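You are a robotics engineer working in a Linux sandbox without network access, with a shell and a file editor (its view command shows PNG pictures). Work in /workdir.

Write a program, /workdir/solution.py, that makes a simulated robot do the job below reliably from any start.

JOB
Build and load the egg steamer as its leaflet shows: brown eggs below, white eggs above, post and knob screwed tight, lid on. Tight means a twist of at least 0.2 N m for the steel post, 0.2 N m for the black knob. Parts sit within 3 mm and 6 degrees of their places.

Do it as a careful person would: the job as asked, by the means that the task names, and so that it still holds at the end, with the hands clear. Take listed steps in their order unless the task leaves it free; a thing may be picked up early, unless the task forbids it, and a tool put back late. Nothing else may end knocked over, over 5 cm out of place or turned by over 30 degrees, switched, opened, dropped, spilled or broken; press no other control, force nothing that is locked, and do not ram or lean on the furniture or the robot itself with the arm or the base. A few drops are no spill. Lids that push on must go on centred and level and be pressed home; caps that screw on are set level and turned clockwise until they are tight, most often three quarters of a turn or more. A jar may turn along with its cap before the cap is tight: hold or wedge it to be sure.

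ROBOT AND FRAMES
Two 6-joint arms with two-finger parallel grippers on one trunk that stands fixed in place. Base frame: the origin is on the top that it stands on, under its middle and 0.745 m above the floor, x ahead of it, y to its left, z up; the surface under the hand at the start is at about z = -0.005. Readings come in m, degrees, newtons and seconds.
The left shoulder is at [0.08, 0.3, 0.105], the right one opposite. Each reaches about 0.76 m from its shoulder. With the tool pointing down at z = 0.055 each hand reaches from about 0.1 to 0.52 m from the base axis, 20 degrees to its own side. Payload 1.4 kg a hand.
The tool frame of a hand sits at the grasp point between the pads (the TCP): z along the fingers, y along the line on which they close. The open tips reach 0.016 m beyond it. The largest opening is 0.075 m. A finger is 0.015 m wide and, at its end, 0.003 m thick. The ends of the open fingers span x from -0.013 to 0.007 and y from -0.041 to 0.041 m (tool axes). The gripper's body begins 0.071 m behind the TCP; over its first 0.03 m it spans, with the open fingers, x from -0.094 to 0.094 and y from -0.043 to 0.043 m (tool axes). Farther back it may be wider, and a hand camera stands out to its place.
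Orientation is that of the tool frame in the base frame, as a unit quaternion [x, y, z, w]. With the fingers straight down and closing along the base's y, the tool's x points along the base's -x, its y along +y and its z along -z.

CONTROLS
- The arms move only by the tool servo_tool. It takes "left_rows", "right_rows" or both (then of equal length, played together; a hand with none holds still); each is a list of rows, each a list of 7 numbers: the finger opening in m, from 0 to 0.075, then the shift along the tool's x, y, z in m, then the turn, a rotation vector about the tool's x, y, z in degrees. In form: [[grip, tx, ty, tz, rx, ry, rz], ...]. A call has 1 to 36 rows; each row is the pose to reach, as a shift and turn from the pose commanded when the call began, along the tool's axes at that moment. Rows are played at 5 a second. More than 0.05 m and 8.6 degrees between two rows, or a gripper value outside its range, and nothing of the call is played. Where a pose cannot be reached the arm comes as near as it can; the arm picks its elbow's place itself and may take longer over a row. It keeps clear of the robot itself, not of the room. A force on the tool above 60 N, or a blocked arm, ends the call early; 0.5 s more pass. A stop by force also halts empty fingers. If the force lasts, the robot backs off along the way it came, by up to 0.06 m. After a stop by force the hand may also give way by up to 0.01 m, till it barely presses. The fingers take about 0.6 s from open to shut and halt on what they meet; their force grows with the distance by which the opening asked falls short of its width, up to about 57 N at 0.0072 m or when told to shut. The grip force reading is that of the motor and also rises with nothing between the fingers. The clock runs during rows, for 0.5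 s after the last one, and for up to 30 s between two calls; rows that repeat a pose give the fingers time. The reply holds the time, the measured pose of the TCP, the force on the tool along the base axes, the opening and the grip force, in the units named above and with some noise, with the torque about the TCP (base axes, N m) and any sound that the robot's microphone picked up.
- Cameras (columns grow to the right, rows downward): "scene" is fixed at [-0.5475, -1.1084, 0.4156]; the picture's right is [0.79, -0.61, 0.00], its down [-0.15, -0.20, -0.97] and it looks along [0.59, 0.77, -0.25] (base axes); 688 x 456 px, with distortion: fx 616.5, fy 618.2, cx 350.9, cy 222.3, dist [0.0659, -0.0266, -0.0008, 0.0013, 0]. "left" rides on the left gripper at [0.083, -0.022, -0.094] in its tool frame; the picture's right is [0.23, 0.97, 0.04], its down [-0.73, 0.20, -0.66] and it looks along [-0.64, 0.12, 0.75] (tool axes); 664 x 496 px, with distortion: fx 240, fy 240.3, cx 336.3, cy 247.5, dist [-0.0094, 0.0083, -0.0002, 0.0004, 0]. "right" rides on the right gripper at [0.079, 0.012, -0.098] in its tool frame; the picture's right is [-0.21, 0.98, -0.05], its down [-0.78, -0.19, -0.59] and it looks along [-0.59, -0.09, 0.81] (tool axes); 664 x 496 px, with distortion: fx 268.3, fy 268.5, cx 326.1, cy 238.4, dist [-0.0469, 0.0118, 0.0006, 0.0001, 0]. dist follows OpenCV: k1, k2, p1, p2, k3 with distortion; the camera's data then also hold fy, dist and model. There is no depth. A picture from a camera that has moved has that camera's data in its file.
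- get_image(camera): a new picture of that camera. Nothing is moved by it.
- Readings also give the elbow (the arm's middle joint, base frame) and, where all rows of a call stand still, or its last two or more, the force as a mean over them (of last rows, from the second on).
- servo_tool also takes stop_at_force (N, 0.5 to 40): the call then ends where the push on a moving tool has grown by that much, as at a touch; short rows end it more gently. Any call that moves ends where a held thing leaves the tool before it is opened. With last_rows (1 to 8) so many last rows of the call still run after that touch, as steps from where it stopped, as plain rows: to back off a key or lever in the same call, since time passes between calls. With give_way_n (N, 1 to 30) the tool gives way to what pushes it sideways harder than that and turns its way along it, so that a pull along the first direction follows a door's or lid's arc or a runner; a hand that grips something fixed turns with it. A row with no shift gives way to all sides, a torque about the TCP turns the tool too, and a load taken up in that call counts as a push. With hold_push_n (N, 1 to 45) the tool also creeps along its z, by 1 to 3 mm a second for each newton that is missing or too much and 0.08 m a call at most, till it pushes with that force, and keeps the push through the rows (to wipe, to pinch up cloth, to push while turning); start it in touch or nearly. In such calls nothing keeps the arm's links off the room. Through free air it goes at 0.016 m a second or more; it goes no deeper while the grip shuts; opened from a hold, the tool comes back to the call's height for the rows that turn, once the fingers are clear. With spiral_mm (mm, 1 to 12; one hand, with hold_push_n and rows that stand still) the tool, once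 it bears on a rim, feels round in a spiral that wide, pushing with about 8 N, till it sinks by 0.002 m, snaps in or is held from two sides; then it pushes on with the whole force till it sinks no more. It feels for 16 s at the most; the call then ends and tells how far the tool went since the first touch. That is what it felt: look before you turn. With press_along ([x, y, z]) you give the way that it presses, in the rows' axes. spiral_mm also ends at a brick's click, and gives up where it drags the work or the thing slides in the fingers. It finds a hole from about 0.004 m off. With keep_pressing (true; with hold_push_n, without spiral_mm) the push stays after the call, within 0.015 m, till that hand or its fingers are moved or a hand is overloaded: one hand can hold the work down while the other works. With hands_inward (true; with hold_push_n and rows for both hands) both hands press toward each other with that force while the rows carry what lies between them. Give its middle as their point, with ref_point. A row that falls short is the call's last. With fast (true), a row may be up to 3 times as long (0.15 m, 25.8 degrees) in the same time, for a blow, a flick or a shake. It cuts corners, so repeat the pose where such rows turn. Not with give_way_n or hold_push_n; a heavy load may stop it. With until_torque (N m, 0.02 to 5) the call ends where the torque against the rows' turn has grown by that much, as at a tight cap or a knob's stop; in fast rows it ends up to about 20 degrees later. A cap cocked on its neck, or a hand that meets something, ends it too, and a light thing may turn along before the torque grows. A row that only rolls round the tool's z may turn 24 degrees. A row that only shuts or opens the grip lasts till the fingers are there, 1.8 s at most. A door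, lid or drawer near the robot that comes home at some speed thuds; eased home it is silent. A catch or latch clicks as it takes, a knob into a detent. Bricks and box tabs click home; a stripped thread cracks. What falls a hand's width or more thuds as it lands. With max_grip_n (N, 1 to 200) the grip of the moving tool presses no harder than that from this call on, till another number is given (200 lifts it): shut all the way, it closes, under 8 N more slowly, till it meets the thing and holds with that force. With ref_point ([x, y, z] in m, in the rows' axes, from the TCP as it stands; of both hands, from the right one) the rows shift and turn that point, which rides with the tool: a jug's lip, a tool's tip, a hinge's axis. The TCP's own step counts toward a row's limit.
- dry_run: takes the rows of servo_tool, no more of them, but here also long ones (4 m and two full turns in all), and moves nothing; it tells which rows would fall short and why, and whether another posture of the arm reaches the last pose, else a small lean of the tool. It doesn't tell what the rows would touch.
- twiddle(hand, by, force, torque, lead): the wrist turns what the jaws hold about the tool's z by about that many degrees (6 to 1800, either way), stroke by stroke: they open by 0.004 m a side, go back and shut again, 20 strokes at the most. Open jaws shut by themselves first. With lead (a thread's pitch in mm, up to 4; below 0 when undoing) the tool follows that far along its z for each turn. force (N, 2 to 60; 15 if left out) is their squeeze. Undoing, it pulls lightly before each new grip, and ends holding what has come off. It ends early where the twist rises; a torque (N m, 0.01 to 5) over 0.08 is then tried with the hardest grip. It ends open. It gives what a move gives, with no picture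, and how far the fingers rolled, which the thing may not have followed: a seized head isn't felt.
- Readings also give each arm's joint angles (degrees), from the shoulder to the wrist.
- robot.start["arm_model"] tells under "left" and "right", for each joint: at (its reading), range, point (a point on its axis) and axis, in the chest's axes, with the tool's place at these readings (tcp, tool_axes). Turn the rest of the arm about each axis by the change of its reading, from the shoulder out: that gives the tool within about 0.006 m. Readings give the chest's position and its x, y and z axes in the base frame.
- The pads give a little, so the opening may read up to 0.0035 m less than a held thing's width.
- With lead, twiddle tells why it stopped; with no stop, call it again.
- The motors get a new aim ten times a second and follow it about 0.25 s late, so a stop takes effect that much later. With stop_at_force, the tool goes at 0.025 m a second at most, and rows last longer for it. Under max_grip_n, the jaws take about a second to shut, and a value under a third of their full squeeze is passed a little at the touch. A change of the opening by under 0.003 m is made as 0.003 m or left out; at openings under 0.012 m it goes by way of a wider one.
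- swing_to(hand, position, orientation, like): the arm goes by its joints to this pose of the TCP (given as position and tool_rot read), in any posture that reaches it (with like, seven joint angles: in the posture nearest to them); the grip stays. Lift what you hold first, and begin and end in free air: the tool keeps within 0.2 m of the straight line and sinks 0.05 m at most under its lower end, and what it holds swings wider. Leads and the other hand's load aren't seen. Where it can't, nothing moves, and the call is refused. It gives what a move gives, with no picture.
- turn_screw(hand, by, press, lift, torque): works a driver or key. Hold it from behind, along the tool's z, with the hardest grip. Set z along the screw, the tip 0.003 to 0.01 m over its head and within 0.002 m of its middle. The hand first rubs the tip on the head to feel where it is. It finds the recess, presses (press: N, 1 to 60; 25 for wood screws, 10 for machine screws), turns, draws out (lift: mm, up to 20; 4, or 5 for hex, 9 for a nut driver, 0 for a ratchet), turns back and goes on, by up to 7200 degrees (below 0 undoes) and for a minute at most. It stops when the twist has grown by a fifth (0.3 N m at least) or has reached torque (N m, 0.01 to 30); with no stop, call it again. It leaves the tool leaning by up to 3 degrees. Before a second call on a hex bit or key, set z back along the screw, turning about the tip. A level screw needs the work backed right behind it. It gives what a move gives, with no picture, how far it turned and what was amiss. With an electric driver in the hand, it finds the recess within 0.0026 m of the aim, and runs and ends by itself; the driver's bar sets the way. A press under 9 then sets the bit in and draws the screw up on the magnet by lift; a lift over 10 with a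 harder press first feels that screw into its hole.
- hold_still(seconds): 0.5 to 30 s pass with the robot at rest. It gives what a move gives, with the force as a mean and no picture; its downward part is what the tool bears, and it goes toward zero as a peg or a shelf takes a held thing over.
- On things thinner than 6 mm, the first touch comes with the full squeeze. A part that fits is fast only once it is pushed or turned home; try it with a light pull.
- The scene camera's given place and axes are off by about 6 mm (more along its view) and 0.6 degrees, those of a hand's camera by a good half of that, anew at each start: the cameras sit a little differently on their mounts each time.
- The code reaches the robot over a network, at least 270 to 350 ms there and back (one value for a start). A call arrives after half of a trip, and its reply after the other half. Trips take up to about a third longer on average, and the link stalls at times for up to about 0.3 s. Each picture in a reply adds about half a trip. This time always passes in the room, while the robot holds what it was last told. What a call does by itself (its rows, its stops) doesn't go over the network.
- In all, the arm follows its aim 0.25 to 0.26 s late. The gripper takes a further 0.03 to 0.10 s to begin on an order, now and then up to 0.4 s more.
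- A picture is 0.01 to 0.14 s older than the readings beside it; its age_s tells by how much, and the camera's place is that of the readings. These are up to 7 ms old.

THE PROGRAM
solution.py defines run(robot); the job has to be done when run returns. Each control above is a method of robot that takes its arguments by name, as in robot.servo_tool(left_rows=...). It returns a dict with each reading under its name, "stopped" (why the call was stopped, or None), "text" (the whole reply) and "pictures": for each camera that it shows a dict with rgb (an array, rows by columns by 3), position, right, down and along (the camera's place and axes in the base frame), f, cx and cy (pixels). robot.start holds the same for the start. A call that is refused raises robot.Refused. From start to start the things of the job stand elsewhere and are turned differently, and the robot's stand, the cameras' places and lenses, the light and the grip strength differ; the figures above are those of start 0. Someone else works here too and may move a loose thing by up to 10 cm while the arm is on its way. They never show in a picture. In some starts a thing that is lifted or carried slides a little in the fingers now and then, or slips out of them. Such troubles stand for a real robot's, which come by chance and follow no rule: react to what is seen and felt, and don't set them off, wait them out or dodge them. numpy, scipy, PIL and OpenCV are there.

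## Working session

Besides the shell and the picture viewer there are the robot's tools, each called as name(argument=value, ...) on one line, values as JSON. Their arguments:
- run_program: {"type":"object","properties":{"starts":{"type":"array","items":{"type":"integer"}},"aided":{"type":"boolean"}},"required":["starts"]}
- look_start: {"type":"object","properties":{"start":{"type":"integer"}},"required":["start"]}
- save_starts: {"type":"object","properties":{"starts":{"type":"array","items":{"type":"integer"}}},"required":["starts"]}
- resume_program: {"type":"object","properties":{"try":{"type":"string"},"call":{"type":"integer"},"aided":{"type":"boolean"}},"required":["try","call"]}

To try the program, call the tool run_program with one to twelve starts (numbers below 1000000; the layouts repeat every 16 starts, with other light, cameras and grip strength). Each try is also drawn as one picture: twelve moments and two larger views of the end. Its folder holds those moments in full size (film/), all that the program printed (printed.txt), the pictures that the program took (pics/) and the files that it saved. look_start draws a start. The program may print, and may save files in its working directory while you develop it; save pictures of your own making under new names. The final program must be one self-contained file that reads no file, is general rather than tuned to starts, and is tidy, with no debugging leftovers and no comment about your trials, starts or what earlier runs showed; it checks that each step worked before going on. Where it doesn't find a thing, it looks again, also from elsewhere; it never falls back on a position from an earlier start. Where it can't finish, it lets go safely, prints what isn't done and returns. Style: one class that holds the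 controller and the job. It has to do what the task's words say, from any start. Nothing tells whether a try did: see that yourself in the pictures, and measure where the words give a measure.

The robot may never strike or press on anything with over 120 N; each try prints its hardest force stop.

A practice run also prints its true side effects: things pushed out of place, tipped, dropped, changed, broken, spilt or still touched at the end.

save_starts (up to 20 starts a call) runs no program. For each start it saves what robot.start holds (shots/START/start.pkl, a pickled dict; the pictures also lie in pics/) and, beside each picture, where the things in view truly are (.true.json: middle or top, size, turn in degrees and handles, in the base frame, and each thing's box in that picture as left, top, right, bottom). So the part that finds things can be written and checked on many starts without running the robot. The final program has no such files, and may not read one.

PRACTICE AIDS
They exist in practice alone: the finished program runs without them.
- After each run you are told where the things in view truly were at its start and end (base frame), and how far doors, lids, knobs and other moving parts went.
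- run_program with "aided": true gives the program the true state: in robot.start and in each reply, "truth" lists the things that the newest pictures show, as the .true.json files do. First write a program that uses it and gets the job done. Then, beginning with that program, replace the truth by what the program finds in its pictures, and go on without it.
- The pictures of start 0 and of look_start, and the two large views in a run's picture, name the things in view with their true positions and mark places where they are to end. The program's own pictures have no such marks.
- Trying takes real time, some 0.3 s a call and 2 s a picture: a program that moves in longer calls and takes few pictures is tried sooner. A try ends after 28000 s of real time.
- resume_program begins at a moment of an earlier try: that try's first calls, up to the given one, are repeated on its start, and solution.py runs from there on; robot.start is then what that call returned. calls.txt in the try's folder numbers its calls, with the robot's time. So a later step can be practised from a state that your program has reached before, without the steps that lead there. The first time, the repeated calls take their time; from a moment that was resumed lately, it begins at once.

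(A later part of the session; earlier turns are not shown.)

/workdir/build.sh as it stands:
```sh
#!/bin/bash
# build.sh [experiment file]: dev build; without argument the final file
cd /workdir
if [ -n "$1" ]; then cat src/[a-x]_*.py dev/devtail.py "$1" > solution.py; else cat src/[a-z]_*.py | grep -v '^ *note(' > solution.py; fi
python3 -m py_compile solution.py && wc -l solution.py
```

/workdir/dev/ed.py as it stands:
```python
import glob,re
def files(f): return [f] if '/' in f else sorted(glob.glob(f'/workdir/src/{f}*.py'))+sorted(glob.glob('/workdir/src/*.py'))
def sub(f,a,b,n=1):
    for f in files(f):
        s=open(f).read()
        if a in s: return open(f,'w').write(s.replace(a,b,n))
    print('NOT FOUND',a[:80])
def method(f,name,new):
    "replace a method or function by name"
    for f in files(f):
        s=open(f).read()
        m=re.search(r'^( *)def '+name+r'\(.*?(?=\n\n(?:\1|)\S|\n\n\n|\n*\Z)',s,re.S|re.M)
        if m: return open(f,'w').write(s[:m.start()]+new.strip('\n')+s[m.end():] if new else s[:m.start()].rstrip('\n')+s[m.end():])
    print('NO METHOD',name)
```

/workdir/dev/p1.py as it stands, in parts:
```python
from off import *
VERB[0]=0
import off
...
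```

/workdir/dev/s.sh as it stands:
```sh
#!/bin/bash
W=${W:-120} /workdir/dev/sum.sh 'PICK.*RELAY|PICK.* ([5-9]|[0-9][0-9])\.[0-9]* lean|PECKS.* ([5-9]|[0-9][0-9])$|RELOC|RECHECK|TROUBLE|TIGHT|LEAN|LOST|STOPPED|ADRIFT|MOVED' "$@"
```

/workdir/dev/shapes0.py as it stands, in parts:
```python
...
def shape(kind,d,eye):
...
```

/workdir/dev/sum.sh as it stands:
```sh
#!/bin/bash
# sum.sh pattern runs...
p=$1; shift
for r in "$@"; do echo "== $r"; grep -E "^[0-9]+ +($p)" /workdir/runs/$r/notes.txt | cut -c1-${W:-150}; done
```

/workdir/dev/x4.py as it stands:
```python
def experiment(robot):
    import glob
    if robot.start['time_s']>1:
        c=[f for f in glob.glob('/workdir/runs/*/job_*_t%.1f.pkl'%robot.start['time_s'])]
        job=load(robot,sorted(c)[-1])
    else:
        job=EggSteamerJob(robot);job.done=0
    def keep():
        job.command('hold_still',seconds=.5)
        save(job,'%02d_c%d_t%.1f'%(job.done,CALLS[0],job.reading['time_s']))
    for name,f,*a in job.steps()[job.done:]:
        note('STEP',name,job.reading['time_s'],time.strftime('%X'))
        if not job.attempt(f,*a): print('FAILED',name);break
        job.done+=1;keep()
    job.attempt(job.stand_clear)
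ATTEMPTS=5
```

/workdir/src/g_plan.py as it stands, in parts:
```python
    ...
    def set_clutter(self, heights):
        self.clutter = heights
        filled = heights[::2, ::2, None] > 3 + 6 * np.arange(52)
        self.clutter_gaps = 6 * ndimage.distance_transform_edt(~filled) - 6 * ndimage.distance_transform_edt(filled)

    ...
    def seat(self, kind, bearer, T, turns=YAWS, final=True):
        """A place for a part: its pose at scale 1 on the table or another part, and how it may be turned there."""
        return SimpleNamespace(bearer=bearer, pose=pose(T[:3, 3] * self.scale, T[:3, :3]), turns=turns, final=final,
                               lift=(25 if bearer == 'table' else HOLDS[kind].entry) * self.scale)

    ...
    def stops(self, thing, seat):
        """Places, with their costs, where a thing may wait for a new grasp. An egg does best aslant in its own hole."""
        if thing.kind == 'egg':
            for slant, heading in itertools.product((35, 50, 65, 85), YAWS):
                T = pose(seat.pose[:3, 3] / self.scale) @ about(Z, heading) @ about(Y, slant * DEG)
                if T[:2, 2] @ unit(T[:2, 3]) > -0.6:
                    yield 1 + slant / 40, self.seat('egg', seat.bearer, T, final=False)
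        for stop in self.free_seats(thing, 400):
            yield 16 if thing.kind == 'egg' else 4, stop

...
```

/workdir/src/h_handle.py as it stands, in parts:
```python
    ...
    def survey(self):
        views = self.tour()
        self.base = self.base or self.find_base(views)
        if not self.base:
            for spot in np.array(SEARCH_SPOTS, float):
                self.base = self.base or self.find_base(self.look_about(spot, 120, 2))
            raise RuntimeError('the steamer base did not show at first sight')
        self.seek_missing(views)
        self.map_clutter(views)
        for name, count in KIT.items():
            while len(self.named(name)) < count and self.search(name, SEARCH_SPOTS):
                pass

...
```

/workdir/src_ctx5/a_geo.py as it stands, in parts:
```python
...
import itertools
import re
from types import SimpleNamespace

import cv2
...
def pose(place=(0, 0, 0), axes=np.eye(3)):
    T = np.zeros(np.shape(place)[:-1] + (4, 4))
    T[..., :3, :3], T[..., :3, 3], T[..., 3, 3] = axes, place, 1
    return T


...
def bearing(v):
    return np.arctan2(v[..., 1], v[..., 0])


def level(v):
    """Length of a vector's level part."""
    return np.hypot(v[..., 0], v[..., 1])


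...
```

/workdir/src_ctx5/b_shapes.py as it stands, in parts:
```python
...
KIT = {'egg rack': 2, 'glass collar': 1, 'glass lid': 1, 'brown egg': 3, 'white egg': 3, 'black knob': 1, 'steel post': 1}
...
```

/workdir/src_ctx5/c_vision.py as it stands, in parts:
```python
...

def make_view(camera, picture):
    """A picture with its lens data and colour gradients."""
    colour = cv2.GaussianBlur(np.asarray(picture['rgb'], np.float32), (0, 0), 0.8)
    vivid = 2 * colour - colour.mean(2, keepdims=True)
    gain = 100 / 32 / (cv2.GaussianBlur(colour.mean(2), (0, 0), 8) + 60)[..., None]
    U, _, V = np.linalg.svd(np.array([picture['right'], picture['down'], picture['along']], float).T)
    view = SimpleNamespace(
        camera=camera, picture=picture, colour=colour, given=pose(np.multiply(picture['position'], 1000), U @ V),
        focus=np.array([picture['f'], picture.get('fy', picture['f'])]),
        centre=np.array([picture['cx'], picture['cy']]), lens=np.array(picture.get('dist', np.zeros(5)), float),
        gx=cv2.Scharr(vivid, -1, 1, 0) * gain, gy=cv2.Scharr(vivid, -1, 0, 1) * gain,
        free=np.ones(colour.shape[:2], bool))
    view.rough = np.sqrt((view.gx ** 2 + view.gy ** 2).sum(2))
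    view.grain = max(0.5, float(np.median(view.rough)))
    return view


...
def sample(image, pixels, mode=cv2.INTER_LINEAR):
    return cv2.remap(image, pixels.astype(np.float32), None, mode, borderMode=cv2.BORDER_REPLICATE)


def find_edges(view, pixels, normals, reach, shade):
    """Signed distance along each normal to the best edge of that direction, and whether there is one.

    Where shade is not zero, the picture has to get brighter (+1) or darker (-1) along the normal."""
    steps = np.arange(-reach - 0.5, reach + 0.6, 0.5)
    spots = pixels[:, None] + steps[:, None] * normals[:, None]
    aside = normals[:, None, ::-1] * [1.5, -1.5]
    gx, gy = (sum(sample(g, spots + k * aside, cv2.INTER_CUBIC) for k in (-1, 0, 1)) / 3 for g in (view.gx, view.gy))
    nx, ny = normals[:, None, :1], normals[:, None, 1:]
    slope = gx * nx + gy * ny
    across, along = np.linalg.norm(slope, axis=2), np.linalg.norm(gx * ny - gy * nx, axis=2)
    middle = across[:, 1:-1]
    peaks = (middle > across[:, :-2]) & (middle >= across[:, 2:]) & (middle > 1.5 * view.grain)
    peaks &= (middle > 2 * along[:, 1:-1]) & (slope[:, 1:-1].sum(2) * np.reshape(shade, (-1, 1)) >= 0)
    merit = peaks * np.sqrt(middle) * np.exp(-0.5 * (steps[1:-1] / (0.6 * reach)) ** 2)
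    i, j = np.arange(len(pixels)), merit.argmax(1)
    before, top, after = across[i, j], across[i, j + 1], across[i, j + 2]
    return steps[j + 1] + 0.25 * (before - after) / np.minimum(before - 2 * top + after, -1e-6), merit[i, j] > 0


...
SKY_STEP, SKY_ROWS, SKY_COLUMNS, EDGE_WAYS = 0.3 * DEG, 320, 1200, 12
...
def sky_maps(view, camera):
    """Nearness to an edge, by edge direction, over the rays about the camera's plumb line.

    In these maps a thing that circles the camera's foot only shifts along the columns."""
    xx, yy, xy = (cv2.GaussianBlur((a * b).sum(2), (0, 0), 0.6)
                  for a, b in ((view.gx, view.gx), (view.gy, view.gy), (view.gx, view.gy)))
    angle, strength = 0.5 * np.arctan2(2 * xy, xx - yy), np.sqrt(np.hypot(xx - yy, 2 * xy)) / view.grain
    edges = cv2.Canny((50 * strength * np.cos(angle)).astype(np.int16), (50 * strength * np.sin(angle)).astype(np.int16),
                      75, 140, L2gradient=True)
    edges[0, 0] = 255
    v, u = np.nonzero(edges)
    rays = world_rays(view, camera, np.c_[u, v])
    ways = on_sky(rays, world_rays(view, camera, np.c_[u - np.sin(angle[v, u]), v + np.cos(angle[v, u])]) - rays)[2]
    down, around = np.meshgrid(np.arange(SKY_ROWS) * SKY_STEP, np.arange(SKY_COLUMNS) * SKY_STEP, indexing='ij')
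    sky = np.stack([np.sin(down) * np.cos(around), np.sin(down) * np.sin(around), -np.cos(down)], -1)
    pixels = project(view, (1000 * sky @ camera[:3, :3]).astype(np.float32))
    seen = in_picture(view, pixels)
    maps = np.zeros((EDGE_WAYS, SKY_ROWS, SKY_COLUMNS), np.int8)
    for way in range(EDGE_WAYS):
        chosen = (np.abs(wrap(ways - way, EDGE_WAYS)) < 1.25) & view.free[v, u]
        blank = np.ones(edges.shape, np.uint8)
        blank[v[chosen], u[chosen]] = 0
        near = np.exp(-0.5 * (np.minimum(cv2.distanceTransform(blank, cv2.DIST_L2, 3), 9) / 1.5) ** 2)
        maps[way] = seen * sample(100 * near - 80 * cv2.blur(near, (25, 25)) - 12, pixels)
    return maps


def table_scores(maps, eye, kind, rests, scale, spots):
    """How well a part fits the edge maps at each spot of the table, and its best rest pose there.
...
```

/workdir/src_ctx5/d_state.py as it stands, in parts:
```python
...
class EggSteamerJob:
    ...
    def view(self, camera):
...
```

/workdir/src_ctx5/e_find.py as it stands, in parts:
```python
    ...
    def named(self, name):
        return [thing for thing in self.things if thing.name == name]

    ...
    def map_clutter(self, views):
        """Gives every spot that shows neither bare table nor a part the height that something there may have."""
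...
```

```bash
cd /workdir; export OMP_NUM_THREADS=1 OPENBLAS_NUM_THREADS=1; PYTHONPATH=dev python3 - <<'E'
from ed import *
sub('g','''        if thing.kind == 'egg':
            for slant,''','''        if thing.kind == 'egg' and seat.bearer != 'table':
            for slant,''')
sub('/workdir/dev/x4.py',"time.strftime('%X'))","time.strftime('%X'),'MB',__import__('resource').getrusage(0).ru_maxrss//1024,'cpu',time.process_time())")
E
cat src/e_find.py; sed -n 139,222p src/c_vision.py
```

```text
    # ------------------------------------------------------------ finding the parts

    def new_thing(self, name, T, covariance):
        kind = name.split()[-1]
        thing = SimpleNamespace(name=name, kind=kind, hold=HOLDS.get(kind), key=next(self.serial), seat=None, doubts=0, studied=False)
        self.put(thing, 'table', T, covariance)
        return thing

    def find_base(self, views):
        """Finds the red base with the arms' errors still unknown, and learns most of them from it."""
        guesses = []
        for view in views:
            camera = self.camera(view)
            maps, sizes = sky_maps(view, camera), np.arange(0.86, 1.25, 0.035)
            scores = np.array([table_scores(maps, camera[:3, 3] - Z * self.table, 'base', [pose()], size, TABLE_GRID)[0]
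                               for size in sizes])
            for cell in peaks(scores.max(0), 2):
                M = inverse(camera) @ pose((*TABLE_GRID[cell], self.table))
                M[:3, 3] /= sizes[scores[:, cell[0], cell[1]].argmax()]
                wall = redness(colours_at(view, carry(M, ring(66, 28, 36)[:, :3])))
                if (wall > 0.2).sum() > 5:
                    guesses.append((scores.max(0)[cell], view, M))
        base = None
        for score, view, M in sorted(guesses, key=lambda guess: -guess[0]):
            M[:3, 3] *= self.scale
            T = self.camera(view) @ M
            thing = base or self.new_thing('steamer base', pose((*T[:2, 3], self.table)), spread((30, 30, 0.05), 0.02))
            fit = self.measure(view, thing, pose(M[:3, 3], (inverse(self.camera(view)) @ self.where(thing))[:3, :3]))
            if fit and fit.support > 0.6 and fit.share > 0.5 and fit.strain < 30:
                fit.accept()
                base = thing
            elif base is None:
                self.drop_unknown(thing.key)
        if base:
            base.pose = base.pose @ about(Z, self.handle_turn(views, base))
            self.things.append(base)
        return base

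    def handle_turn(self, views, base):
        """How far the base's red handles are turned from where they were thought to be."""
        band, red = carry(self.where(base), ring(81, 26, 360)[:, :3] * self.scale), np.zeros(360)
        for view in views:
            camera = self.camera(view)
            pixels = project(view, carry(inverse(camera), band))
            eye = (inverse(self.where(base)) @ camera)[:3, 3] / self.scale
            far = 3 * ring(81, 26, 360)[:, :3] - 2 * eye
            shown = in_picture(view, pixels) & ~hidden(far, eye, [(0, 69, 0, 39)])
            red += shown * (np.clip(redness(sample(view.colour, pixels[None])[0]), 0.05, 0.25) - 0.12) / (eye @ eye)
        match = ndimage.gaussian_filter1d(ndimage.uniform_filter1d(red[:180] + red[180:], 25, mode='wrap'), 3, mode='wrap')
        return wrap((match.argmax() + 0.5) * DEG, np.pi) if match.max() > 0 else 0.0

    def score_table(self, views, kind, lying, spots):
        """Sums over the pictures how well a part fits at each spot; also gives its likeliest pose at a cell."""
        rests, total, layers = rest_poses(kind, lying), np.zeros(spots.shape[:2], np.float32), []
        for view in views:
            eye = view.mapped_from[:3, 3] - Z * self.table
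            scores, choice = table_scores(view.maps, eye, kind, rests, self.scale, spots)
            scores *= np.minimum(1, 350 ** 2 / (((spots - eye[:2]) ** 2).sum(-1) + eye[2] ** 2))
            total += scores
            layers.append((scores, choice, eye))

        def pose_at(cell):
            _, choice, eye = max(layers, key=lambda layer: layer[0][cell])
            rest = about(Z, bearing(spots[cell] - eye[:2])) @ rests[choice[cell]]
            return pose(np.r_[spots[cell], self.table] + rest[:3, 3] * self.scale, rest[:3, :3])

        return cv2.GaussianBlur(total, (0, 0), 0.8), pose_at

    def map_edges(self, views):
        for view in views:
            view.mapped_from = self.camera(view)
            view.maps = sky_maps(view, view.mapped_from)

    def follow(self, views, thing, most=6, finely=False):
        """Measures a thing in the nearest pictures that show it. Gives how sure they are of it, from 0 to 1."""
        place, weights, supports = self.where(thing)[:3, 3], [], []
        ranges = [np.linalg.norm(self.camera(view)[:3, 3] - place) for view in views]
        for i in np.argsort(ranges):
            fit = self.measure(views[i], thing) if ranges[i] < 700 and len(weights) < most else None
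            if fit and fit.share > 0.35:
                if fit.support > SUPPORT[thing.kind] and fit.strain < 25:
                    fit.accept()
                weights.append(fit.share ** 2 / fit.blur)
                unlike = looks_like(views[i], fit.pose, fit.scale, thing.name) is False
                supports.append((fit.closeness if finely else fit.support) - 0.25 * unlike)
        best = np.argsort(-np.multiply(weights, np.power(supports, 3)))[:3]
        weights, supports = np.array(weights)[best], np.array(supports)[best]
        return (weights @ supports + 0.2 * (SUPPORT[thing.kind] - 0.25)) / (weights.sum() + 0.2)

    def middle(self, thing):
        return carry(self.where(thing), Z * MIDDLE[thing.kind] * self.scale)

    def taken(self, spot):
        return any(np.linalg.norm(self.middle(other)[:2] - spot) < min(EXTENT[other.kind], 65) * self.scale + 6
                   for other in self.things if other.bearer == 'table')

    def seek(self, views, name, count=1, spots=TABLE_GRID):
        """Adds the best matches of a named part in these pictures to the known things, and gives them."""
        kind, trials, found = name.split()[-1], [], []
        for lying in (False, True)[:1 + (kind in MAY_LIE)]:
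            scores, pose_at = self.score_table(views, kind, lying, spots)
            tried = 0
            for cell in peaks(scores, 50):
                if tried > count + 2 or self.taken(spots[cell]):
                    continue
                T = pose_at(cell)
                votes = [looks_like(view, inverse(view.mapped_from) @ T, self.scale, name) for view in views
                         if apart(view.mapped_from, T) < 600]
                if votes.count(True) > 0.4 * votes.count(False):
                    before, tried = self.snapshot(), tried + 1
                    merit = self.follow(views, self.new_thing(name, T, resting_spread(kind, lying)), 4)
                    self.value, self.covariance = before
                    trials.append((merit + 0.05 * scores[cell] - 0.1 * (lying and kind == 'egg'), spots[cell], T, lying))
        note(name, *['%.2f%s' % (m, p.astype(int)) + 'L' * l for m, p, _, l in sorted(trials, key=lambda t: -t[0])])
        for merit, spot, T, lying in sorted(trials, key=lambda trial: -trial[0]):
            if merit > SUPPORT[kind] and len(found) < count and not self.taken(spot):
                found.append(self.new_thing(name, T, resting_spread(kind, lying)))
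                self.follow(views, found[-1])
                self.things.append(found[-1])
        return found

    def named(self, name):
        return [thing for thing in self.things if thing.name == name]

    def seek_missing(self, views):
        for names in (('egg rack', 'glass collar', 'brown egg'), KIT):
            self.map_edges(views)
            for name in names:
                if len(self.named(name)) < KIT[name]:
                    self.seek(views, name, KIT[name] - len(self.named(name)))
        return [name for name in KIT if len(self.named(name)) < KIT[name]]

    def map_clutter(self, views):
        """Gives every spot that shows neither bare table nor a part the height that something there may have."""
        floor = np.c_[TABLE_GRID.reshape(-1, 2), np.full(TABLE_GRID.size // 2, self.table)]
        bare, blue, seen = np.zeros((3, len(floor)))
        for view in views:
            camera = self.camera(view)
            points = carry(inverse(camera), floor)
            pixels = project(view, points)
            ranges = np.linalg.norm(points, axis=1)
            free = view.free.astype(np.uint8)
            for thing in self.things:
                hull = carry(inverse(camera) @ self.where(thing), HULLS[thing.kind] * self.scale * 1.04)
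                if hull[:, 2].min() > 10:
                    cv2.fillConvexPoly(free, cv2.convexHull(project(view, hull).astype(np.int32)), 0)
            shown = np.flatnonzero(in_picture(SimpleNamespace(free=cv2.erode(free, np.ones((9, 9))) > 0), pixels)
                                   & (ranges < 750) & (points[:, 2] > 20))
            u, v = pixels[shown].round().astype(int).T
            colours = np.log(view.colour[v, u] + 8)
            tints = colours - colours.mean(1, keepdims=True)
            plain = cv2.blur(view.rough, (5, 5))[v, u] < 1.6 * view.grain + 0.5
            near = plain & (floor[shown, 0] > 0) & (floor[shown, 0] < 500) & (np.abs(floor[shown, 1]) < 600)
            near &= tints[:, 2] - tints[:, 0] < 0.3
            if near.sum() > 1500:
                tints -= np.median(tints[near], 0)
                light = colours.mean(1) - np.median(colours[near].mean(1))
                weight = (300 / ranges[shown]) ** 4
                seen[shown] += weight
                bare[shown] += weight * (plain & (np.linalg.norm(tints, axis=1) < 0.09) & (np.abs(light) < 0.8))
                blue[shown] += weight * (tints[:, 2] - tints[:, 0] > 0.3)
        bare, blue, seen = ((votes > 0.35 * seen).reshape(TABLE_GRID.shape[:2]) for votes in (bare, blue, seen))
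        ahead = TABLE_GRID[..., 0] > 480
        for thing in self.things:
            offsets, extent = TABLE_GRID - self.middle(thing)[:2], EXTENT[thing.kind] * self.scale + 12
            bare |= level(offsets) < extent
            ahead &= np.hypot(np.maximum(offsets[..., 0], 0), offsets[..., 1]) > extent
        disc = cv2.getStructuringElement(cv2.MORPH_ELLIPSE, (9, 9))
        tray = cv2.dilate(cv2.morphologyEx(blue.astype(np.uint8), cv2.MORPH_CLOSE, disc, iterations=2), disc)
        tray = cv2.morphologyEx(tray, cv2.MORPH_OPEN, disc, iterations=4) > 0
        unknown = cv2.morphologyEx((~bare & ~tray).astype(np.uint8), cv2.MORPH_OPEN, disc)
        pots = np.minimum(7.5 * cv2.distanceTransform(unknown, cv2.DIST_L2, 3), 55)
        behind = np.maximum.accumulate(ahead & seen & ~bare & ~tray, 0)
        behind = ndimage.binary_opening(ndimage.binary_closing(behind, np.ones((1, 15))), np.ones((1, 50)))
        boards = 7 * np.cumsum(ndimage.binary_dilation(behind, np.ones((9, 9))) & ahead, 0)
        self.set_clutter(np.max([pots, 19 * tray, np.minimum(boards, 280)], 0))
        near = np.exp(-0.5 * (np.minimum(cv2.distanceTransform(blank, cv2.DIST_L2, 3), 9) / 1.5) ** 2)
        maps[way] = seen * sample(100 * near - 80 * cv2.blur(near, (25, 25)) - 12, pixels)
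    return maps


def table_scores(maps, eye, kind, rests, scale, spots):
    """How well a part fits the edge maps at each spot of the table, and its best rest pose there.

    The eye's height counts from the table; the rest pose is turned by the spot's bearing from the eye."""
    offsets = spots - eye[:2]
    ranges, bearings = np.hypot(offsets[..., 0], offsets[..., 1]), np.arctan2(offsets[..., 1], offsets[..., 0])
    radii = [max(0, ranges.min() - 5)]
    while radii[-1] < min(ranges.max() + 5, 2.6 * eye[2]) or len(radii) % 8:
        radii.append(radii[-1] + min(6, 1.3 * SKY_STEP * (eye[2] + radii[-1] ** 2 / eye[2])))
    radii = np.array(radii)
    weight = (maps[0, 100:] != 0).sum(0) @ np.exp(1j * SKY_STEP * np.arange(SKY_COLUMNS))
    columns = np.clip(wrap(bearings - np.angle(weight)) / SKY_STEP, -320, 320) + np.angle(weight) / SKY_STEP
    first, width = int(columns.min()) - 3, int(np.ptp(columns)) + 7
    strips = np.lib.stride_tricks.sliding_window_view(np.concatenate([maps, maps[..., :width]], 2), width, 2)
    scores = np.zeros((len(rests), len(radii), width), np.float32)
    for (i, rest), j in itertools.product(enumerate(rests), range(0, len(radii), 8)):
        lines = outline(kind, carry(inverse(rest), np.array([-radii[j + 4], 0, eye[2]]) / scale))
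        rays = carry(rest, lines[:, :3]) * scale - Z * eye[2] + radii[j:j + 8, None, None] * X
        row, column, way = on_sky(rays, lines[:, 3:6] @ rest[:3, :3].T)
        picked = strips[way.round().astype(int) % EDGE_WAYS, row, (column + first) % SKY_COLUMNS]
        scores[i, j:j + 8] = picked.sum(1, dtype=np.int16) / (100 * len(lines))
    best = cv2.dilate(scores.max(0), np.ones((3, 3), np.uint8))
    cells = np.stack([columns - first, np.interp(ranges, radii, np.arange(len(radii)))], -1)
    covered = (ranges < radii[-1]) & (np.abs(wrap(bearings - np.angle(weight))) < 320 * SKY_STEP)
    return sample(best, cells) * covered, sample(scores.argmax(0).astype(np.uint8), cells, cv2.INTER_NEAREST)


def grid_about(x_span, y_span, step=3.0):
    return np.stack(np.meshgrid(np.arange(*x_span, step), np.arange(*y_span, step), indexing='ij'), -1)


TABLE_GRID = grid_about((-150, 760), (-750, 750))


def peaks(scores, count):
    tops = np.argwhere((scores >= cv2.dilate(scores, np.ones((11, 11), np.uint8))) & (scores > 0))
    return [tuple(top) for top in tops[np.argsort(-scores[tuple(tops.T)])[:count]]]


def colours_at(view, points):
    """Colours at those points of the camera's frame that the picture shows."""
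    pixels = project(view, points)
    return sample(view.colour, pixels[None])[0][in_picture(view, pixels)]


def redness(colours):
    return (colours[..., 0] - colours[..., 1]) / (colours[..., 0] + colours[..., 1] + 15)


def looks_like(view, M, scale, name):
    """Whether the colours at pose M suit the named part; None where the picture doesn't tell."""
    height, radius = {'egg': (0, 24), 'knob': (12, 13), 'post': (30, 9), 'lid': (71, 9)}.get(name.split()[-1], (0, 0))
    if not radius:
        return True
    middle = carry(M, Z * height * scale)
    right = unit(np.cross(middle, Y))
    disc = ring(radius * scale, 0, 16)[:, :2] @ [right, np.cross(unit(middle), right)]
    inner = middle + np.vstack([0.2 * disc, 0.4 * disc, 0.55 * disc])
    inside, outside = colours_at(view, inner), colours_at(view, middle + np.vstack([1.7 * disc, 2.4 * disc]))
    if len(inside) < 30 or len(outside) < 12 or middle[2] < 20:
        return None
    light, red = (np.median(inside.mean(1)) + 3) / (np.median(outside.mean(1)) + 3), np.median(redness(inside))
    pixels = project(view, inner)
    rough = np.percentile(sample(view.rough, pixels[None])[0][in_picture(view, pixels)], 70) - view.grain
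    smooth = rough * view.focus[0] / middle[2] < 6
    return bool({'brown egg': red > 0.12, 'white egg': abs(red) < 0.12 and light > 0.75 and smooth,
                 'steel post': abs(red) < 0.16}.get(name, abs(red) < 0.14 and light < 0.85))


SUPPORT = {'base': 0.6, 'rack': 0.55, 'post': 0.5, 'knob': 0.65, 'collar': 0.5, 'lid': 0.5, 'egg': 0.7}
MAY_LIE = ('post', 'knob', 'egg')


def resting_spread(kind, lying, shift=4):
    if kind == 'egg':
        return spread((shift, shift, 4), (15, 15, 15) if lying else (0.5, 0.5, 0.1))
    if lying:
        return spread((shift, shift, 0.3), (0.5, 0.5, 6))
    return spread((shift, shift, 0.05), (0.03, 0.03, 6 * (kind in ('rack', 'base'))))
```

```bash
cd /workdir/dev;  export OMP_NUM_THREADS=1 OPENBLAS_NUM_THREADS=1; sed -i "s/^VERB\[0\]=0/VERB[0]=0;EggSteamerJob.rest=lambda *a:None/" mem.py; python3 mem.py 3
```

```text
import 102 ['54948'] 0.3
14
views 412 ['366148'] 1.2
base 423 ['328452'] 7.6
seek 486 ['439992'] 32.6
clutter 595 ['474252'] 33.1
[212.66 -40.74  15.37] [ 250.73 -305.72    0.31] [483.67  66.34   0.87] [ 458.86 -333.66   33.43] [325.25 310.77  22.34] [484.28 223.45  22.35] [345.37  81.72  28.86] [ 449.58 -111.71   33.44] [278.25  86.39  29.16] [197.14 147.53  22.36] [ 203.28 -162.1     7.34] [ 259.74 -459.13    4.55]
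del 595 ['474252'] 33.1
plan 595 ['474252'] 34.2
plan 595 ['474252'] 34.4
vantage 595 ['474252'] 34.6
```

```bash
cd /workdir; export OMP_NUM_THREADS=1 OPENBLAS_NUM_THREADS=1; PYTHONPATH=dev python3 - <<'E'
from ed import *
sub('a','import re\n','import re\nimport zlib\n')
sub('c_v','''def make_view(camera, picture):
    """A picture with its lens data and colour gradients."""''','''SLOPE_UNITS = 64


def make_view(camera, picture):
    """A picture with its lens data and its colour gradients, which are kept as whole numbers of slope units."""''')
sub('c_v','gain = 100 / 32 / (','gain = SLOPE_UNITS * 100 / 32 / (')
sub('c_v','''camera=camera, picture=picture, colour=colour, given=pose(np.multiply(picture['position'], 1000), U @ V),
        focus=np.array([picture['f'], picture.get('fy', picture['f'])]),''','''camera=camera, picture=picture, given=pose(np.multiply(picture['position'], 1000), U @ V),
        focus=np.array([picture['f'], picture.get('fy', picture['f'])]),''')
sub('c_v','''        gx=cv2.Scharr(vivid, -1, 1, 0) * gain, gy=cv2.Scharr(vivid, -1, 0, 1) * gain,
        free=np.ones(colour.shape[:2], bool))
    view.rough = np.sqrt((view.gx ** 2 + view.gy ** 2).sum(2))
    view.grain = max(0.5, float(np.median(view.rough)))
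    return view
''','''        slopes=[np.rint(cv2.Scharr(vivid, -1, *order) * gain).astype(np.int16) for order in ((1, 0), (0, 1))],
        colour=np.rint(colour).astype(np.uint8), free=np.ones(colour.shape[:2], bool))
    view.grain = max(0.5, float(np.median(roughness(view))))
    return view


def gradients(view, pixels=None):
    """The colours' gradients along the rows and down the columns, at some pixels or all over."""
    return [(slope if pixels is None else sample(slope, pixels, cv2.INTER_CUBIC)).astype(np.float32) / SLOPE_UNITS
            for slope in view.slopes]


def roughness(view, pixels=None):
    return np.sqrt(sum(np.einsum('ijk,ijk->ij', slope, slope) for slope in gradients(view, pixels)))
''')
sub('c_v','gx, gy = (sum(sample(g, spots + k * aside, cv2.INTER_CUBIC) for k in (-1, 0, 1)) / 3 for g in (view.gx, view.gy))','gx, gy = np.mean([gradients(view, spots + k * aside) for k in (-1, 0, 1)], 0)')
sub('c_v','''    xx, yy, xy = (cv2.GaussianBlur((a * b).sum(2), (0, 0), 0.6)
                  for a, b in ((view.gx, view.gx), (view.gy, view.gy), (view.gx, view.gy)))
''','''    gx, gy = gradients(view)
    xx, yy, xy = (cv2.GaussianBlur((a * b).sum(2), (0, 0), 0.6) for a, b in ((gx, gx), (gy, gy), (gx, gy)))
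''')
sub('c_v','np.percentile(sample(view.rough, pixels[None])[0]','np.percentile(roughness(view, pixels[None])[0]')
sub('c_v','''    return (colours[..., 0] - colours[..., 1]) / (colours[..., 0] + colours[..., 1] + 15)''','''    red, green, _ = colours.T.astype(float)
    return (red - green) / (red + green + 15)''')
sub('c_v','''    return maps

''','''    return zlib.compress(maps, 1)

''')
sub('c_v','''"""Nearness to an edge, by''','''"""Packed maps of the nearness to an edge, by''')
sub('c_v','def table_scores(maps, eye,','def table_scores(packed_maps, eye,')
sub('c_v','''    offsets = spots - eye[:2]
    ranges, bearings = np.hypot(offsets[..., 0], offsets[..., 1]), np.arctan2(offsets[..., 1], offsets[..., 0])
''','''    maps = np.frombuffer(zlib.decompress(packed_maps), np.int8).reshape(EDGE_WAYS, SKY_ROWS, SKY_COLUMNS)
    ranges, bearings = level(spots - eye[:2]), bearing(spots - eye[:2])
''')
sub('e','np.log(view.colour[v, u] + 8)','np.log(view.colour[v, u] + 8.0)')
sub('e','cv2.blur(view.rough,','cv2.blur(roughness(view),')
sub('e','layers.append((scores, choice, eye))','layers.append((scores.astype(np.float16), choice, eye))')
sub('e','        self.set_clutter(np.max([pots, 19 * tray, np.minimum(boards, 280)], 0))','        return np.max([pots, 19 * tray, np.minimum(boards, 280)], 0)')
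sub('e','''        return [name for name in KIT if len(self.named(name)) < KIT[name]]
''','')
sub('h','''        self.map_clutter(views)
''','''        heights = self.map_clutter(views)
        views.clear()
        self.set_clutter(heights)
''')
E
cd dev; sed -i "s/job.map_clutter(V);/H=job.map_clutter(V);V.clear();job.set_clutter(H);/" mem.py;  python3 mem.py 3; python3 -c "import numpy,cv2,scipy;print(numpy.__version__,cv2.__version__,scipy.__version__)"
```

```text
import 103 ['54952'] 0.3
14
views 291 ['224016'] 1.2
base 300 ['217172'] 8.6
seek 301 ['250672'] 36.5
clutter 409 ['283748'] 37.1
[212.66 -40.75  15.42] [ 250.73 -305.71    0.37] [483.72  66.32   0.82] [ 458.82 -333.65   33.48] [325.23 310.75  22.31] [484.26 223.45  22.33] [345.37  81.72  28.87] [ 449.55 -111.72   33.49] [278.25  86.39  29.18] [197.15 147.52  22.38] [ 203.29 -162.1     7.4 ] [ 259.74 -459.1     4.62]
del 409 ['283748'] 37.1
plan 409 ['283748'] 38.3
plan 409 ['283748'] 38.4
vantage 409 ['283748'] 38.6
2.3.5 4.12.0 1.16.1
```

```bash
cd /workdir; ./build.sh dev/x4.py; cat > dev/memlog.sh <<'E'
#!/bin/bash
for i in $(seq 1 3000); do echo "$(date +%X) $(free -m | awk '/Mem/{print $3,$7}') | $(ps -eo rss,comm | awk '/python/{printf "%d ",$1/1024}')"; sleep 5; done > /workdir/dev/mem.log
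E
chmod +x dev/memlog.sh; (setsid nohup dev/memlog.sh >/dev/null 2>&1 &)
```

```text
2111 solution.py
```

run_program(starts=[54,59,47,50,53,56], aided=true)

```text
start 54: the program ran to its end; ended at 2018 s after 965 calls; force stops 0; side effects: none; picture: runs/026_start54/film.png
truly, at the start (base frame, m): steamer base middle [0.285, -0.093, 0.025], turned -85.0 degrees; egg rack middle [0.266, -0.394, 0.003], turned -91.0 degrees; glass collar middle [0.47, -0.22, 0.035], turned 105.0 degrees; egg rack middle [0.413, 0.141, 0.003], turned 176.0 degrees; glass lid middle [0.447, -0.053, 0.036], turned 99.0 degrees; brown egg middle [0.415, 0.249, 0.023], turned -81.0 degrees; brown egg middle [0.34, 0.329, 0.023], turned -17.0 degrees; brown egg middle [0.077, 0.09, 0.023], turned -95.0 degrees; white egg middle [0.165, 0.309, 0.023], turned -166.0 degrees; white egg middle [0.336, 0.23, 0.023], turned -68.0 degrees; white egg middle [0.102, -0.117, 0.023], turned -68.0 degrees; steel post middle [0.624, -0.291, 0.005], turned 143.0 degrees; black knob middle [0.408, -0.375, 0.008], turned 44.0 degrees; egg holder middle [0.233, 0.159, 0.004], turned -79.0 degrees; purple topping pot middle [0.396, -0.56, 0.02], turned 79.0 degrees; yellow topping pot middle [0.297, -0.561, 0.02], turned 147.0 degrees
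truly, at the end (base frame, m): steamer base middle [0.289, -0.084, 0.025], turned 130.0 degrees; egg rack middle [0.289, -0.085, 0.037], turned 128.0 degrees; glass collar middle [0.288, -0.085, 0.068], turned 71.0 degrees; egg rack middle [0.289, -0.084, 0.107], turned 116.0 degrees; glass lid middle [0.288, -0.085, 0.141], turned 82.0 degrees; brown egg middle [0.254, -0.071, 0.05], turned -22.0 degrees; brown egg middle [0.319, -0.061, 0.05], turned 78.0 degrees; brown egg middle [0.295, -0.123, 0.05], turned 177.0 degrees; white egg middle [0.323, -0.067, 0.12], turned -162.0 degrees; white egg middle [0.257, -0.063, 0.12], turned -113.0 degrees; white egg middle [0.286, -0.122, 0.12], turned -125.0 degrees; steel post middle [0.289, -0.084, 0.085], turned 146.0 degrees; black knob middle [0.289, -0.084, 0.128], turned 5.0 degrees; yellow topping pot middle [0.297, -0.561, 0.02], turned 147.0 degrees; egg holder middle [0.233, 0.159, 0.004], turned -79.0 degrees; purple topping pot middle [0.396, -0.56, 0.02], turned 79.0 degrees

start 59: the program ran to its end; ended at 3183 s after 1242 calls; force stops 0; side effects: none; picture: runs/026_start59/film.png
truly, at the start (base frame, m): steamer base middle [0.318, 0.22, 0.025], turned -85.0 degrees; egg rack middle [0.288, -0.009, 0.001], turned -99.0 degrees; glass collar middle [0.451, -0.007, 0.035], turned 101.0 degrees; egg rack middle [0.546, 0.528, 0.001], turned -131.0 degrees; glass lid middle [0.483, 0.184, 0.036], turned -122.0 degrees; brown egg middle [0.15, 0.244, 0.023], turned 24.0 degrees; brown egg middle [0.157, 0.62, 0.023], turned 35.0 degrees; brown egg middle [0.379, 0.646, 0.023], turned 103.0 degrees; white egg middle [0.105, 0.468, 0.023], turned 48.0 degrees; white egg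 middle [0.198, 0.339, 0.023], turned 95.0 degrees; white egg middle [0.5, 0.388, 0.023], turned 118.0 degrees; steel post middle [0.103, 0.019, 0.003], turned -95.0 degrees; black knob middle [0.277, -0.148, 0.007], turned 145.0 degrees; purple topping pot middle [0.326, -0.226, 0.018], turned 44.0 degrees; bamboo turntable middle [0.483, -0.333, 0.008], turned -125.0 degrees; red topping pot middle [0.259, -0.279, 0.018], turned 65.0 degrees
truly, at the end (base frame, m): steamer base middle [0.318, 0.221, 0.025], turned -85.0 degrees; egg rack middle [0.318, 0.221, 0.038], turned -87.0 degrees; glass collar middle [0.317, 0.221, 0.07], turned 123.0 degrees; egg rack middle [0.317, 0.221, 0.112], turned 149.0 degrees; glass lid middle [0.317, 0.22, 0.148], turned -173.0 degrees; brown egg middle [0.336, 0.257, 0.051], turned 103.0 degrees; white egg middle [0.338, 0.256, 0.126], turned 30.0 degrees; white egg middle [0.277, 0.221, 0.125], turned 25.0 degrees; white egg middle [0.337, 0.185, 0.125], turned 65.0 degrees; black knob middle [0.318, 0.221, 0.134], turned -73.0 degrees; egg holder middle [0.32, 0.491, 0.002], turned -93.0 degrees; red topping pot middle [0.259, -0.279, 0.018], turned 65.0 degrees; carousel base middle [0.298, -0.577, 0.026], turned -151.0 degrees; yellow topping pot middle [0.2, -0.212, 0.018], turned 82.0 degrees; purple topping pot middle [0.326, -0.226, 0.018], turned 44.0 degrees; brass ring middle [0.4, -0.57, -0.001], turned 87.0 degrees
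Trouble: no white egg is to be seen
Trouble: no white egg is to be seen
Trouble: no white egg is to be seen
Trouble: no white egg is to be seen

start 47: the program ran to its end; ended at 1854 s after 924 calls; force stops 0; side effects: none; picture: runs/026_start47/film.png
truly, at the start (base frame, m): steamer base middle [0.302, 0.018, 0.022], turned -100.0 degrees; egg rack middle [0.21, -0.15, 0.0], turned -5.0 degrees; glass collar middle [0.434, -0.16, 0.032], turned -174.0 degrees; egg rack middle [0.517, 0.375, 0.0], turned 160.0 degrees; glass lid middle [0.464, 0.033, 0.033], turned 87.0 degrees; brown egg middle [0.145, 0.119, 0.02], turned -137.0 degrees; brown egg middle [0.121, 0.221, 0.02], turned 169.0 degrees; brown egg middle [0.026, 0.174, 0.02], turned 146.0 degrees; white egg middle [0.431, 0.191, 0.02], turned 167.0 degrees; white egg middle [0.166, 0.025, 0.02], turned 148.0 degrees; white egg middle [0.151, 0.343, 0.02], turned 96.0 degrees; steel post middle [0.309, -0.323, 0.002], turned 135.0 degrees; black knob middle [0.191, -0.244, 0.005], turned 131.0 degrees; egg holder middle [0.289, 0.293, 0.0], turned -96.0 degrees; purple topping pot middle [0.324, -0.494, 0.017], turned 75.0 degrees; yellow topping pot middle [0.192, -0.396, 0.017], turned 124.0 degrees
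truly, at the end (base frame, m): steamer base middle [0.304, 0.016, 0.022], turned -149.0 degrees; egg rack middle [0.296, -0.304, 0.0], turned -43.0 degrees; glass collar middle [0.434, -0.16, 0.032], turned -174.0 degrees; egg rack middle [0.304, 0.016, 0.034], turned 31.0 degrees; glass lid middle [0.464, 0.033, 0.033], turned 87.0 degrees; brown egg middle [0.265, 0.015, 0.047], turned -124.0 degrees; brown egg middle [0.322, 0.05, 0.047], turned -145.0 degrees; brown egg middle [0.026, 0.174, 0.02], turned 146.0 degrees; white egg middle [0.431, 0.191, 0.02], turned 167.0 degrees; white egg middle [0.367, 0.467, 0.02], turned -143.0 degrees; steel post middle [0.304, 0.016, 0.082], turned 175.0 degrees; black knob middle [0.191, -0.244, 0.005], turned 131.0 degrees; yellow topping pot middle [0.192, -0.396, 0.017], turned 124.0 degrees; red topping pot middle [0.216, -0.517, 0.017], turned 86.0 degrees; green topping pot middle [0.214, -0.619, 0.017], turned 59.0 degrees; blue topping pot middle [0.281, -0.573, 0.017], turned 64.0 degrees
Trouble: neither hand can take the brown egg
Trouble: the left hand was stopped: row 1 (row 1: the arm would meet the robot's body; short by 0.004 m and 0.0 degrees)
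Trouble: neither hand can take the brown egg
Trouble: the left hand was stopped: row 1 (row 1: the arm would meet the robot's body; short by 0.021 m and 1.0 degrees)
Trouble: the left hand was stopped: row 1 (row 1: the arm would meet the robot's body; short by 0.015 m and 0.0 degrees)
FAILED a brown egg

start 50: the program ran to its end; ended at 3303 s after 1219 calls; force stops 0; side effects: none; picture: runs/026_start50/film.png
truly, at the start (base frame, m): steamer base middle [0.278, 0.126, 0.028], turned -117.0 degrees; egg rack middle [0.158, -0.081, 0.007], turned 179.0 degrees; glass collar middle [0.483, -0.19, 0.038], turned 110.0 degrees; egg rack middle [0.448, 0.32, 0.007], turned 169.0 degrees; glass lid middle [0.469, 0.134, 0.039], turned -175.0 degrees; brown egg middle [0.197, 0.308, 0.027], turned 178.0 degrees; brown egg middle [0.426, 0.469, 0.027], turned 158.0 degrees; brown egg middle [0.138, 0.193, 0.027], turned 17.0 degrees; white egg middle [0.248, 0.533, 0.027], turned -159.0 degrees; white egg middle [0.318, 0.382, 0.033], turned -96.0 degrees; white egg middle [0.109, 0.432, 0.027], turned 13.0 degrees; steel post middle [0.246, -0.234, 0.009], turned 99.0 degrees; black knob middle [0.097, 0.001, 0.012], turned -34.0 degrees; purple topping pot middle [0.345, -0.342, 0.025], turned 107.0 degrees; egg holder middle [0.285, 0.38, 0.008], turned -86.0 degrees; red topping pot middle [0.308, -0.434, 0.025], turned 81.0 degrees
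truly, at the end (base frame, m): steamer base middle [0.279, 0.126, 0.028], turned -118.0 degrees; egg rack middle [0.278, 0.126, 0.107], turned -134.0 degrees; glass collar middle [0.278, 0.126, 0.069], turned 94.0 degrees; egg rack middle [0.279, 0.126, 0.04], turned 122.0 degrees; glass lid middle [0.469, 0.134, 0.039], turned -175.0 degrees; brown egg middle [0.247, 0.143, 0.053], turned 142.0 degrees; white egg middle [0.313, 0.136, 0.12], turned 137.0 degrees; white egg middle [0.269, 0.09, 0.12], turned 116.0 degrees; white egg middle [0.063, 0.51, 0.021], turned 28.0 degrees; black knob middle [0.279, 0.126, 0.127], turned -23.0 degrees; yellow topping pot middle [0.198, -0.343, 0.025], turned 67.0 degrees; green topping pot middle [0.213, -0.539, 0.025], turned 53.0 degrees; red topping pot middle [0.308, -0.434, 0.025], turned 81.0 degrees; egg holder middle [0.285, 0.38, 0.008], turned -86.0 degrees; blue topping pot middle [0.32, -0.526, 0.025], turned 36.0 degrees; purple topping pot middle [0.345, -0.342, 0.025], turned 107.0 degrees
Trouble: the right hand was stopped: stopped in row 9 (right hand): the held thing left the tool; the commanded pose is now the measured one
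Trouble: no white egg is to be seen
Trouble: no white egg is to be seen
Trouble: no white egg is to be seen
Trouble: no white egg is to be seen
Trouble: no white egg is to be seen
FAILED a white egg

start 53: the program ran to its end; ended at 1879 s after 892 calls; force stops 0; side effects: none; picture: runs/026_start53/film.png
truly, at the start (base frame, m): steamer base middle [0.279, -0.112, 0.027], turned -88.0 degrees; egg rack middle [0.231, -0.353, 0.005], turned 8.0 degrees; glass collar middle [0.506, -0.292, 0.036], turned 70.0 degrees; egg rack middle [0.458, 0.06, 0.005], turned 49.0 degrees; glass lid middle [0.481, -0.131, 0.038], turned 84.0 degrees; brown egg middle [0.427, 0.206, 0.025], turned -101.0 degrees; brown egg middle [0.024, 0.139, 0.025], turned 172.0 degrees; brown egg middle [0.186, -0.166, 0.025], turned 67.0 degrees; white egg middle [0.32, 0.289, 0.025], turned 139.0 degrees; white egg middle [0.139, 0.021, 0.025], turned -168.0 degrees; white egg middle [0.109, -0.065, 0.025], turned 100.0 degrees; steel post middle [0.376, -0.297, 0.007], turned -27.0 degrees; black knob middle [0.546, -0.438, 0.01], turned 3.0 degrees; egg holder middle [0.271, 0.122, 0.006], turned -88.0 degrees; yellow topping pot middle [0.294, -0.557, 0.022], turned 103.0 degrees; purple topping pot middle [0.42, -0.595, 0.022], turned 101.0 degrees
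truly, at the end (base frame, m): steamer base middle [0.279, -0.112, 0.027], turned -88.0 degrees; egg rack middle [0.279, -0.111, 0.039], turned 91.0 degrees; glass collar middle [0.278, -0.111, 0.069], turned 117.0 degrees; egg rack middle [0.28, -0.111, 0.107], turned 82.0 degrees; glass lid middle [0.279, -0.111, 0.141], turned 96.0 degrees; brown egg middle [0.261, -0.144, 0.051], turned -99.0 degrees; brown egg middle [0.26, -0.08, 0.051], turned 168.0 degrees; brown egg middle [0.316, -0.11, 0.051], turned 58.0 degrees; white egg middle [0.266, -0.077, 0.12], turned -126.0 degrees; white egg middle [0.257, -0.141, 0.12], turned 133.0 degrees; white egg middle [0.317, -0.117, 0.12], turned 5.0 degrees; steel post middle [0.279, -0.112, 0.086], turned 139.0 degrees; black knob middle [0.279, -0.112, 0.128], turned -78.0 degrees; yellow topping pot middle [0.294, -0.557, 0.022], turned 103.0 degrees; red topping pot middle [0.266, -0.672, 0.022], turned 72.0 degrees; purple topping pot middle [0.42, -0.595, 0.022], turned 101.0 degrees

start 56: the program ran to its end; ended at 2646 s after 1133 calls; force stops 0; side effects: none; picture: runs/026_start56/film.png
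truly, at the start (base frame, m): steamer base middle [0.234, -0.109, 0.028], turned -11.0 degrees; egg rack middle [0.211, -0.343, 0.007], turned -93.0 degrees; glass collar middle [0.413, -0.121, 0.037], turned 97.0 degrees; egg rack middle [0.505, 0.151, 0.007], turned -86.0 degrees; glass lid middle [0.37, -0.345, 0.038], turned -122.0 degrees; brown egg middle [0.364, 0.341, 0.02], turned -55.0 degrees; brown egg middle [0.082, 0.076, 0.026], turned 3.0 degrees; brown egg middle [0.22, 0.455, 0.02], turned 164.0 degrees; white egg middle [0.462, 0.028, 0.026], turned -114.0 degrees; white egg middle [0.353, -0.044, 0.02], turned 175.0 degrees; white egg middle [0.13, 0.187, 0.026], turned 11.0 degrees; steel post middle [0.264, -0.486, 0.008], turned -37.0 degrees; black knob middle [0.091, -0.485, 0.011], turned -176.0 degrees; egg holder middle [0.31, 0.136, 0.007], turned -108.0 degrees; egg steamer leaflet middle [0.638, -0.183, 0.142], turned -101.0 degrees; purple topping pot middle [0.21, -0.587, 0.024], turned 103.0 degrees
truly, at the end (base frame, m): steamer base middle [0.233, -0.108, 0.028], turned -22.0 degrees; egg rack middle [0.233, -0.108, 0.039], turned -80.0 degrees; glass collar middle [0.233, -0.107, 0.069], turned 109.0 degrees; egg rack middle [0.233, -0.108, 0.106], turned 146.0 degrees; glass lid middle [0.233, -0.106, 0.139], turned -26.0 degrees; brown egg middle [0.246, -0.073, 0.052], turned 121.0 degrees; brown egg middle [0.257, -0.136, 0.052], turned -50.0 degrees; brown egg middle [0.197, -0.114, 0.052], turned 174.0 degrees; white egg middle [0.254, -0.077, 0.119], turned -116.0 degrees; white egg middle [0.196, -0.105, 0.119], turned -4.0 degrees; white egg middle [0.249, -0.141, 0.119], turned -31.0 degrees; steel post middle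 [0.233, -0.108, 0.085], turned 114.0 degrees; black knob middle [0.233, -0.108, 0.126], turned 44.0 degrees; yellow topping pot middle [0.096, -0.549, 0.024], turned 46.0 degrees; purple topping pot middle [0.21, -0.587, 0.024], turned 103.0 degrees; red topping pot middle [0.071, -0.623, 0.024], turned 61.0 degrees
Trouble: the right hand was stopped: stopped in row 4 (right hand): the held thing left the tool; the commanded pose is now the measured one
Trouble: the white egg has slipped
Trouble: the white egg has slipped
Trouble: the right hand was stopped: stopped in row 4 (right hand): the held thing left the tool; the commanded pose is now the measured one
```

```bash
cd /workdir; pkill -f memlog.sh; sort -k2 -n dev/mem.log | tail -n 2; grep STEP runs/026_start53/notes.txt | sed -n '2p;$p'; dev/s.sh 026_start59 026_start50 | cut -c1-130
```

```text
42 STEP the lower rack 124.90 22:17:15 MB 422 cpu 54.50
855 STEP the lid 1808.30 22:53:46 MB 426 cpu 146.23
== 026_start59
77 PICK steel post right 4.69 lean 90.00 RELAY
100 MOVED steel post [0.22, -0.084, 0.003] [ 0. -4.  0.] 92
135 PECKS steel post 7
283 TIGHT steel post 0.38
392 LEAN [3 3 4 3] 1.5/1 1.0/1 3.7/3 ov 386
428 LEAN [2 3 4 3] 1.2/1 1.2/1 1.1/1 ov 420
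535 RECHECK black knob 0.67 ov 525 ov 535
716 TIGHT black knob 0.30
725 MOVED white egg [0.105, 0.468, 0.023] [-54.  62.  -7.] 85
726 RELOCATE white egg [106.47 469.63  23.15] 0
879 TROUBLE no white egg is to be seen 
972 TROUBLE no white egg is to be seen 
1065 TROUBLE no white egg is to be seen 
1150 TROUBLE no white egg is to be seen 
1206 LEAN [1 4 4 4] 1.6/1 1.8/2 1.2/2 ov 1196
== 026_start50
224 TIGHT steel post 0.32
321 LEAN [2 4 4 4] 1.9/2 1.2/1 3.0/3 ov 313
335 STOPPED [14.93  0.21 96.12 34.66  5.35  7.35] [ 59.73 -32.22 100.9   85.12  -0.09   0.02]
337 TROUBLE the right hand was stopped: stopped in row 9 (right hand): the held thing left the tool; the commanded pose 
340 RELOCATE glass collar [ 489.75 -180.46   36.71] 0
680 TIGHT black knob 0.33
755 MOVED white egg [0.109, 0.432, 0.027] [-46.  78.  -6.] 84
756 RELOCATE white egg [108.   432.23  26.06] 0
850 TROUBLE no white egg is to be seen 
940 TROUBLE no white egg is to be seen 
1023 TROUBLE no white egg is to be seen 
1118 TROUBLE no white egg is to be seen 
1214 TROUBLE no white egg is to be seen sort: cannot read: dev/mem.log: No such file or directory
```

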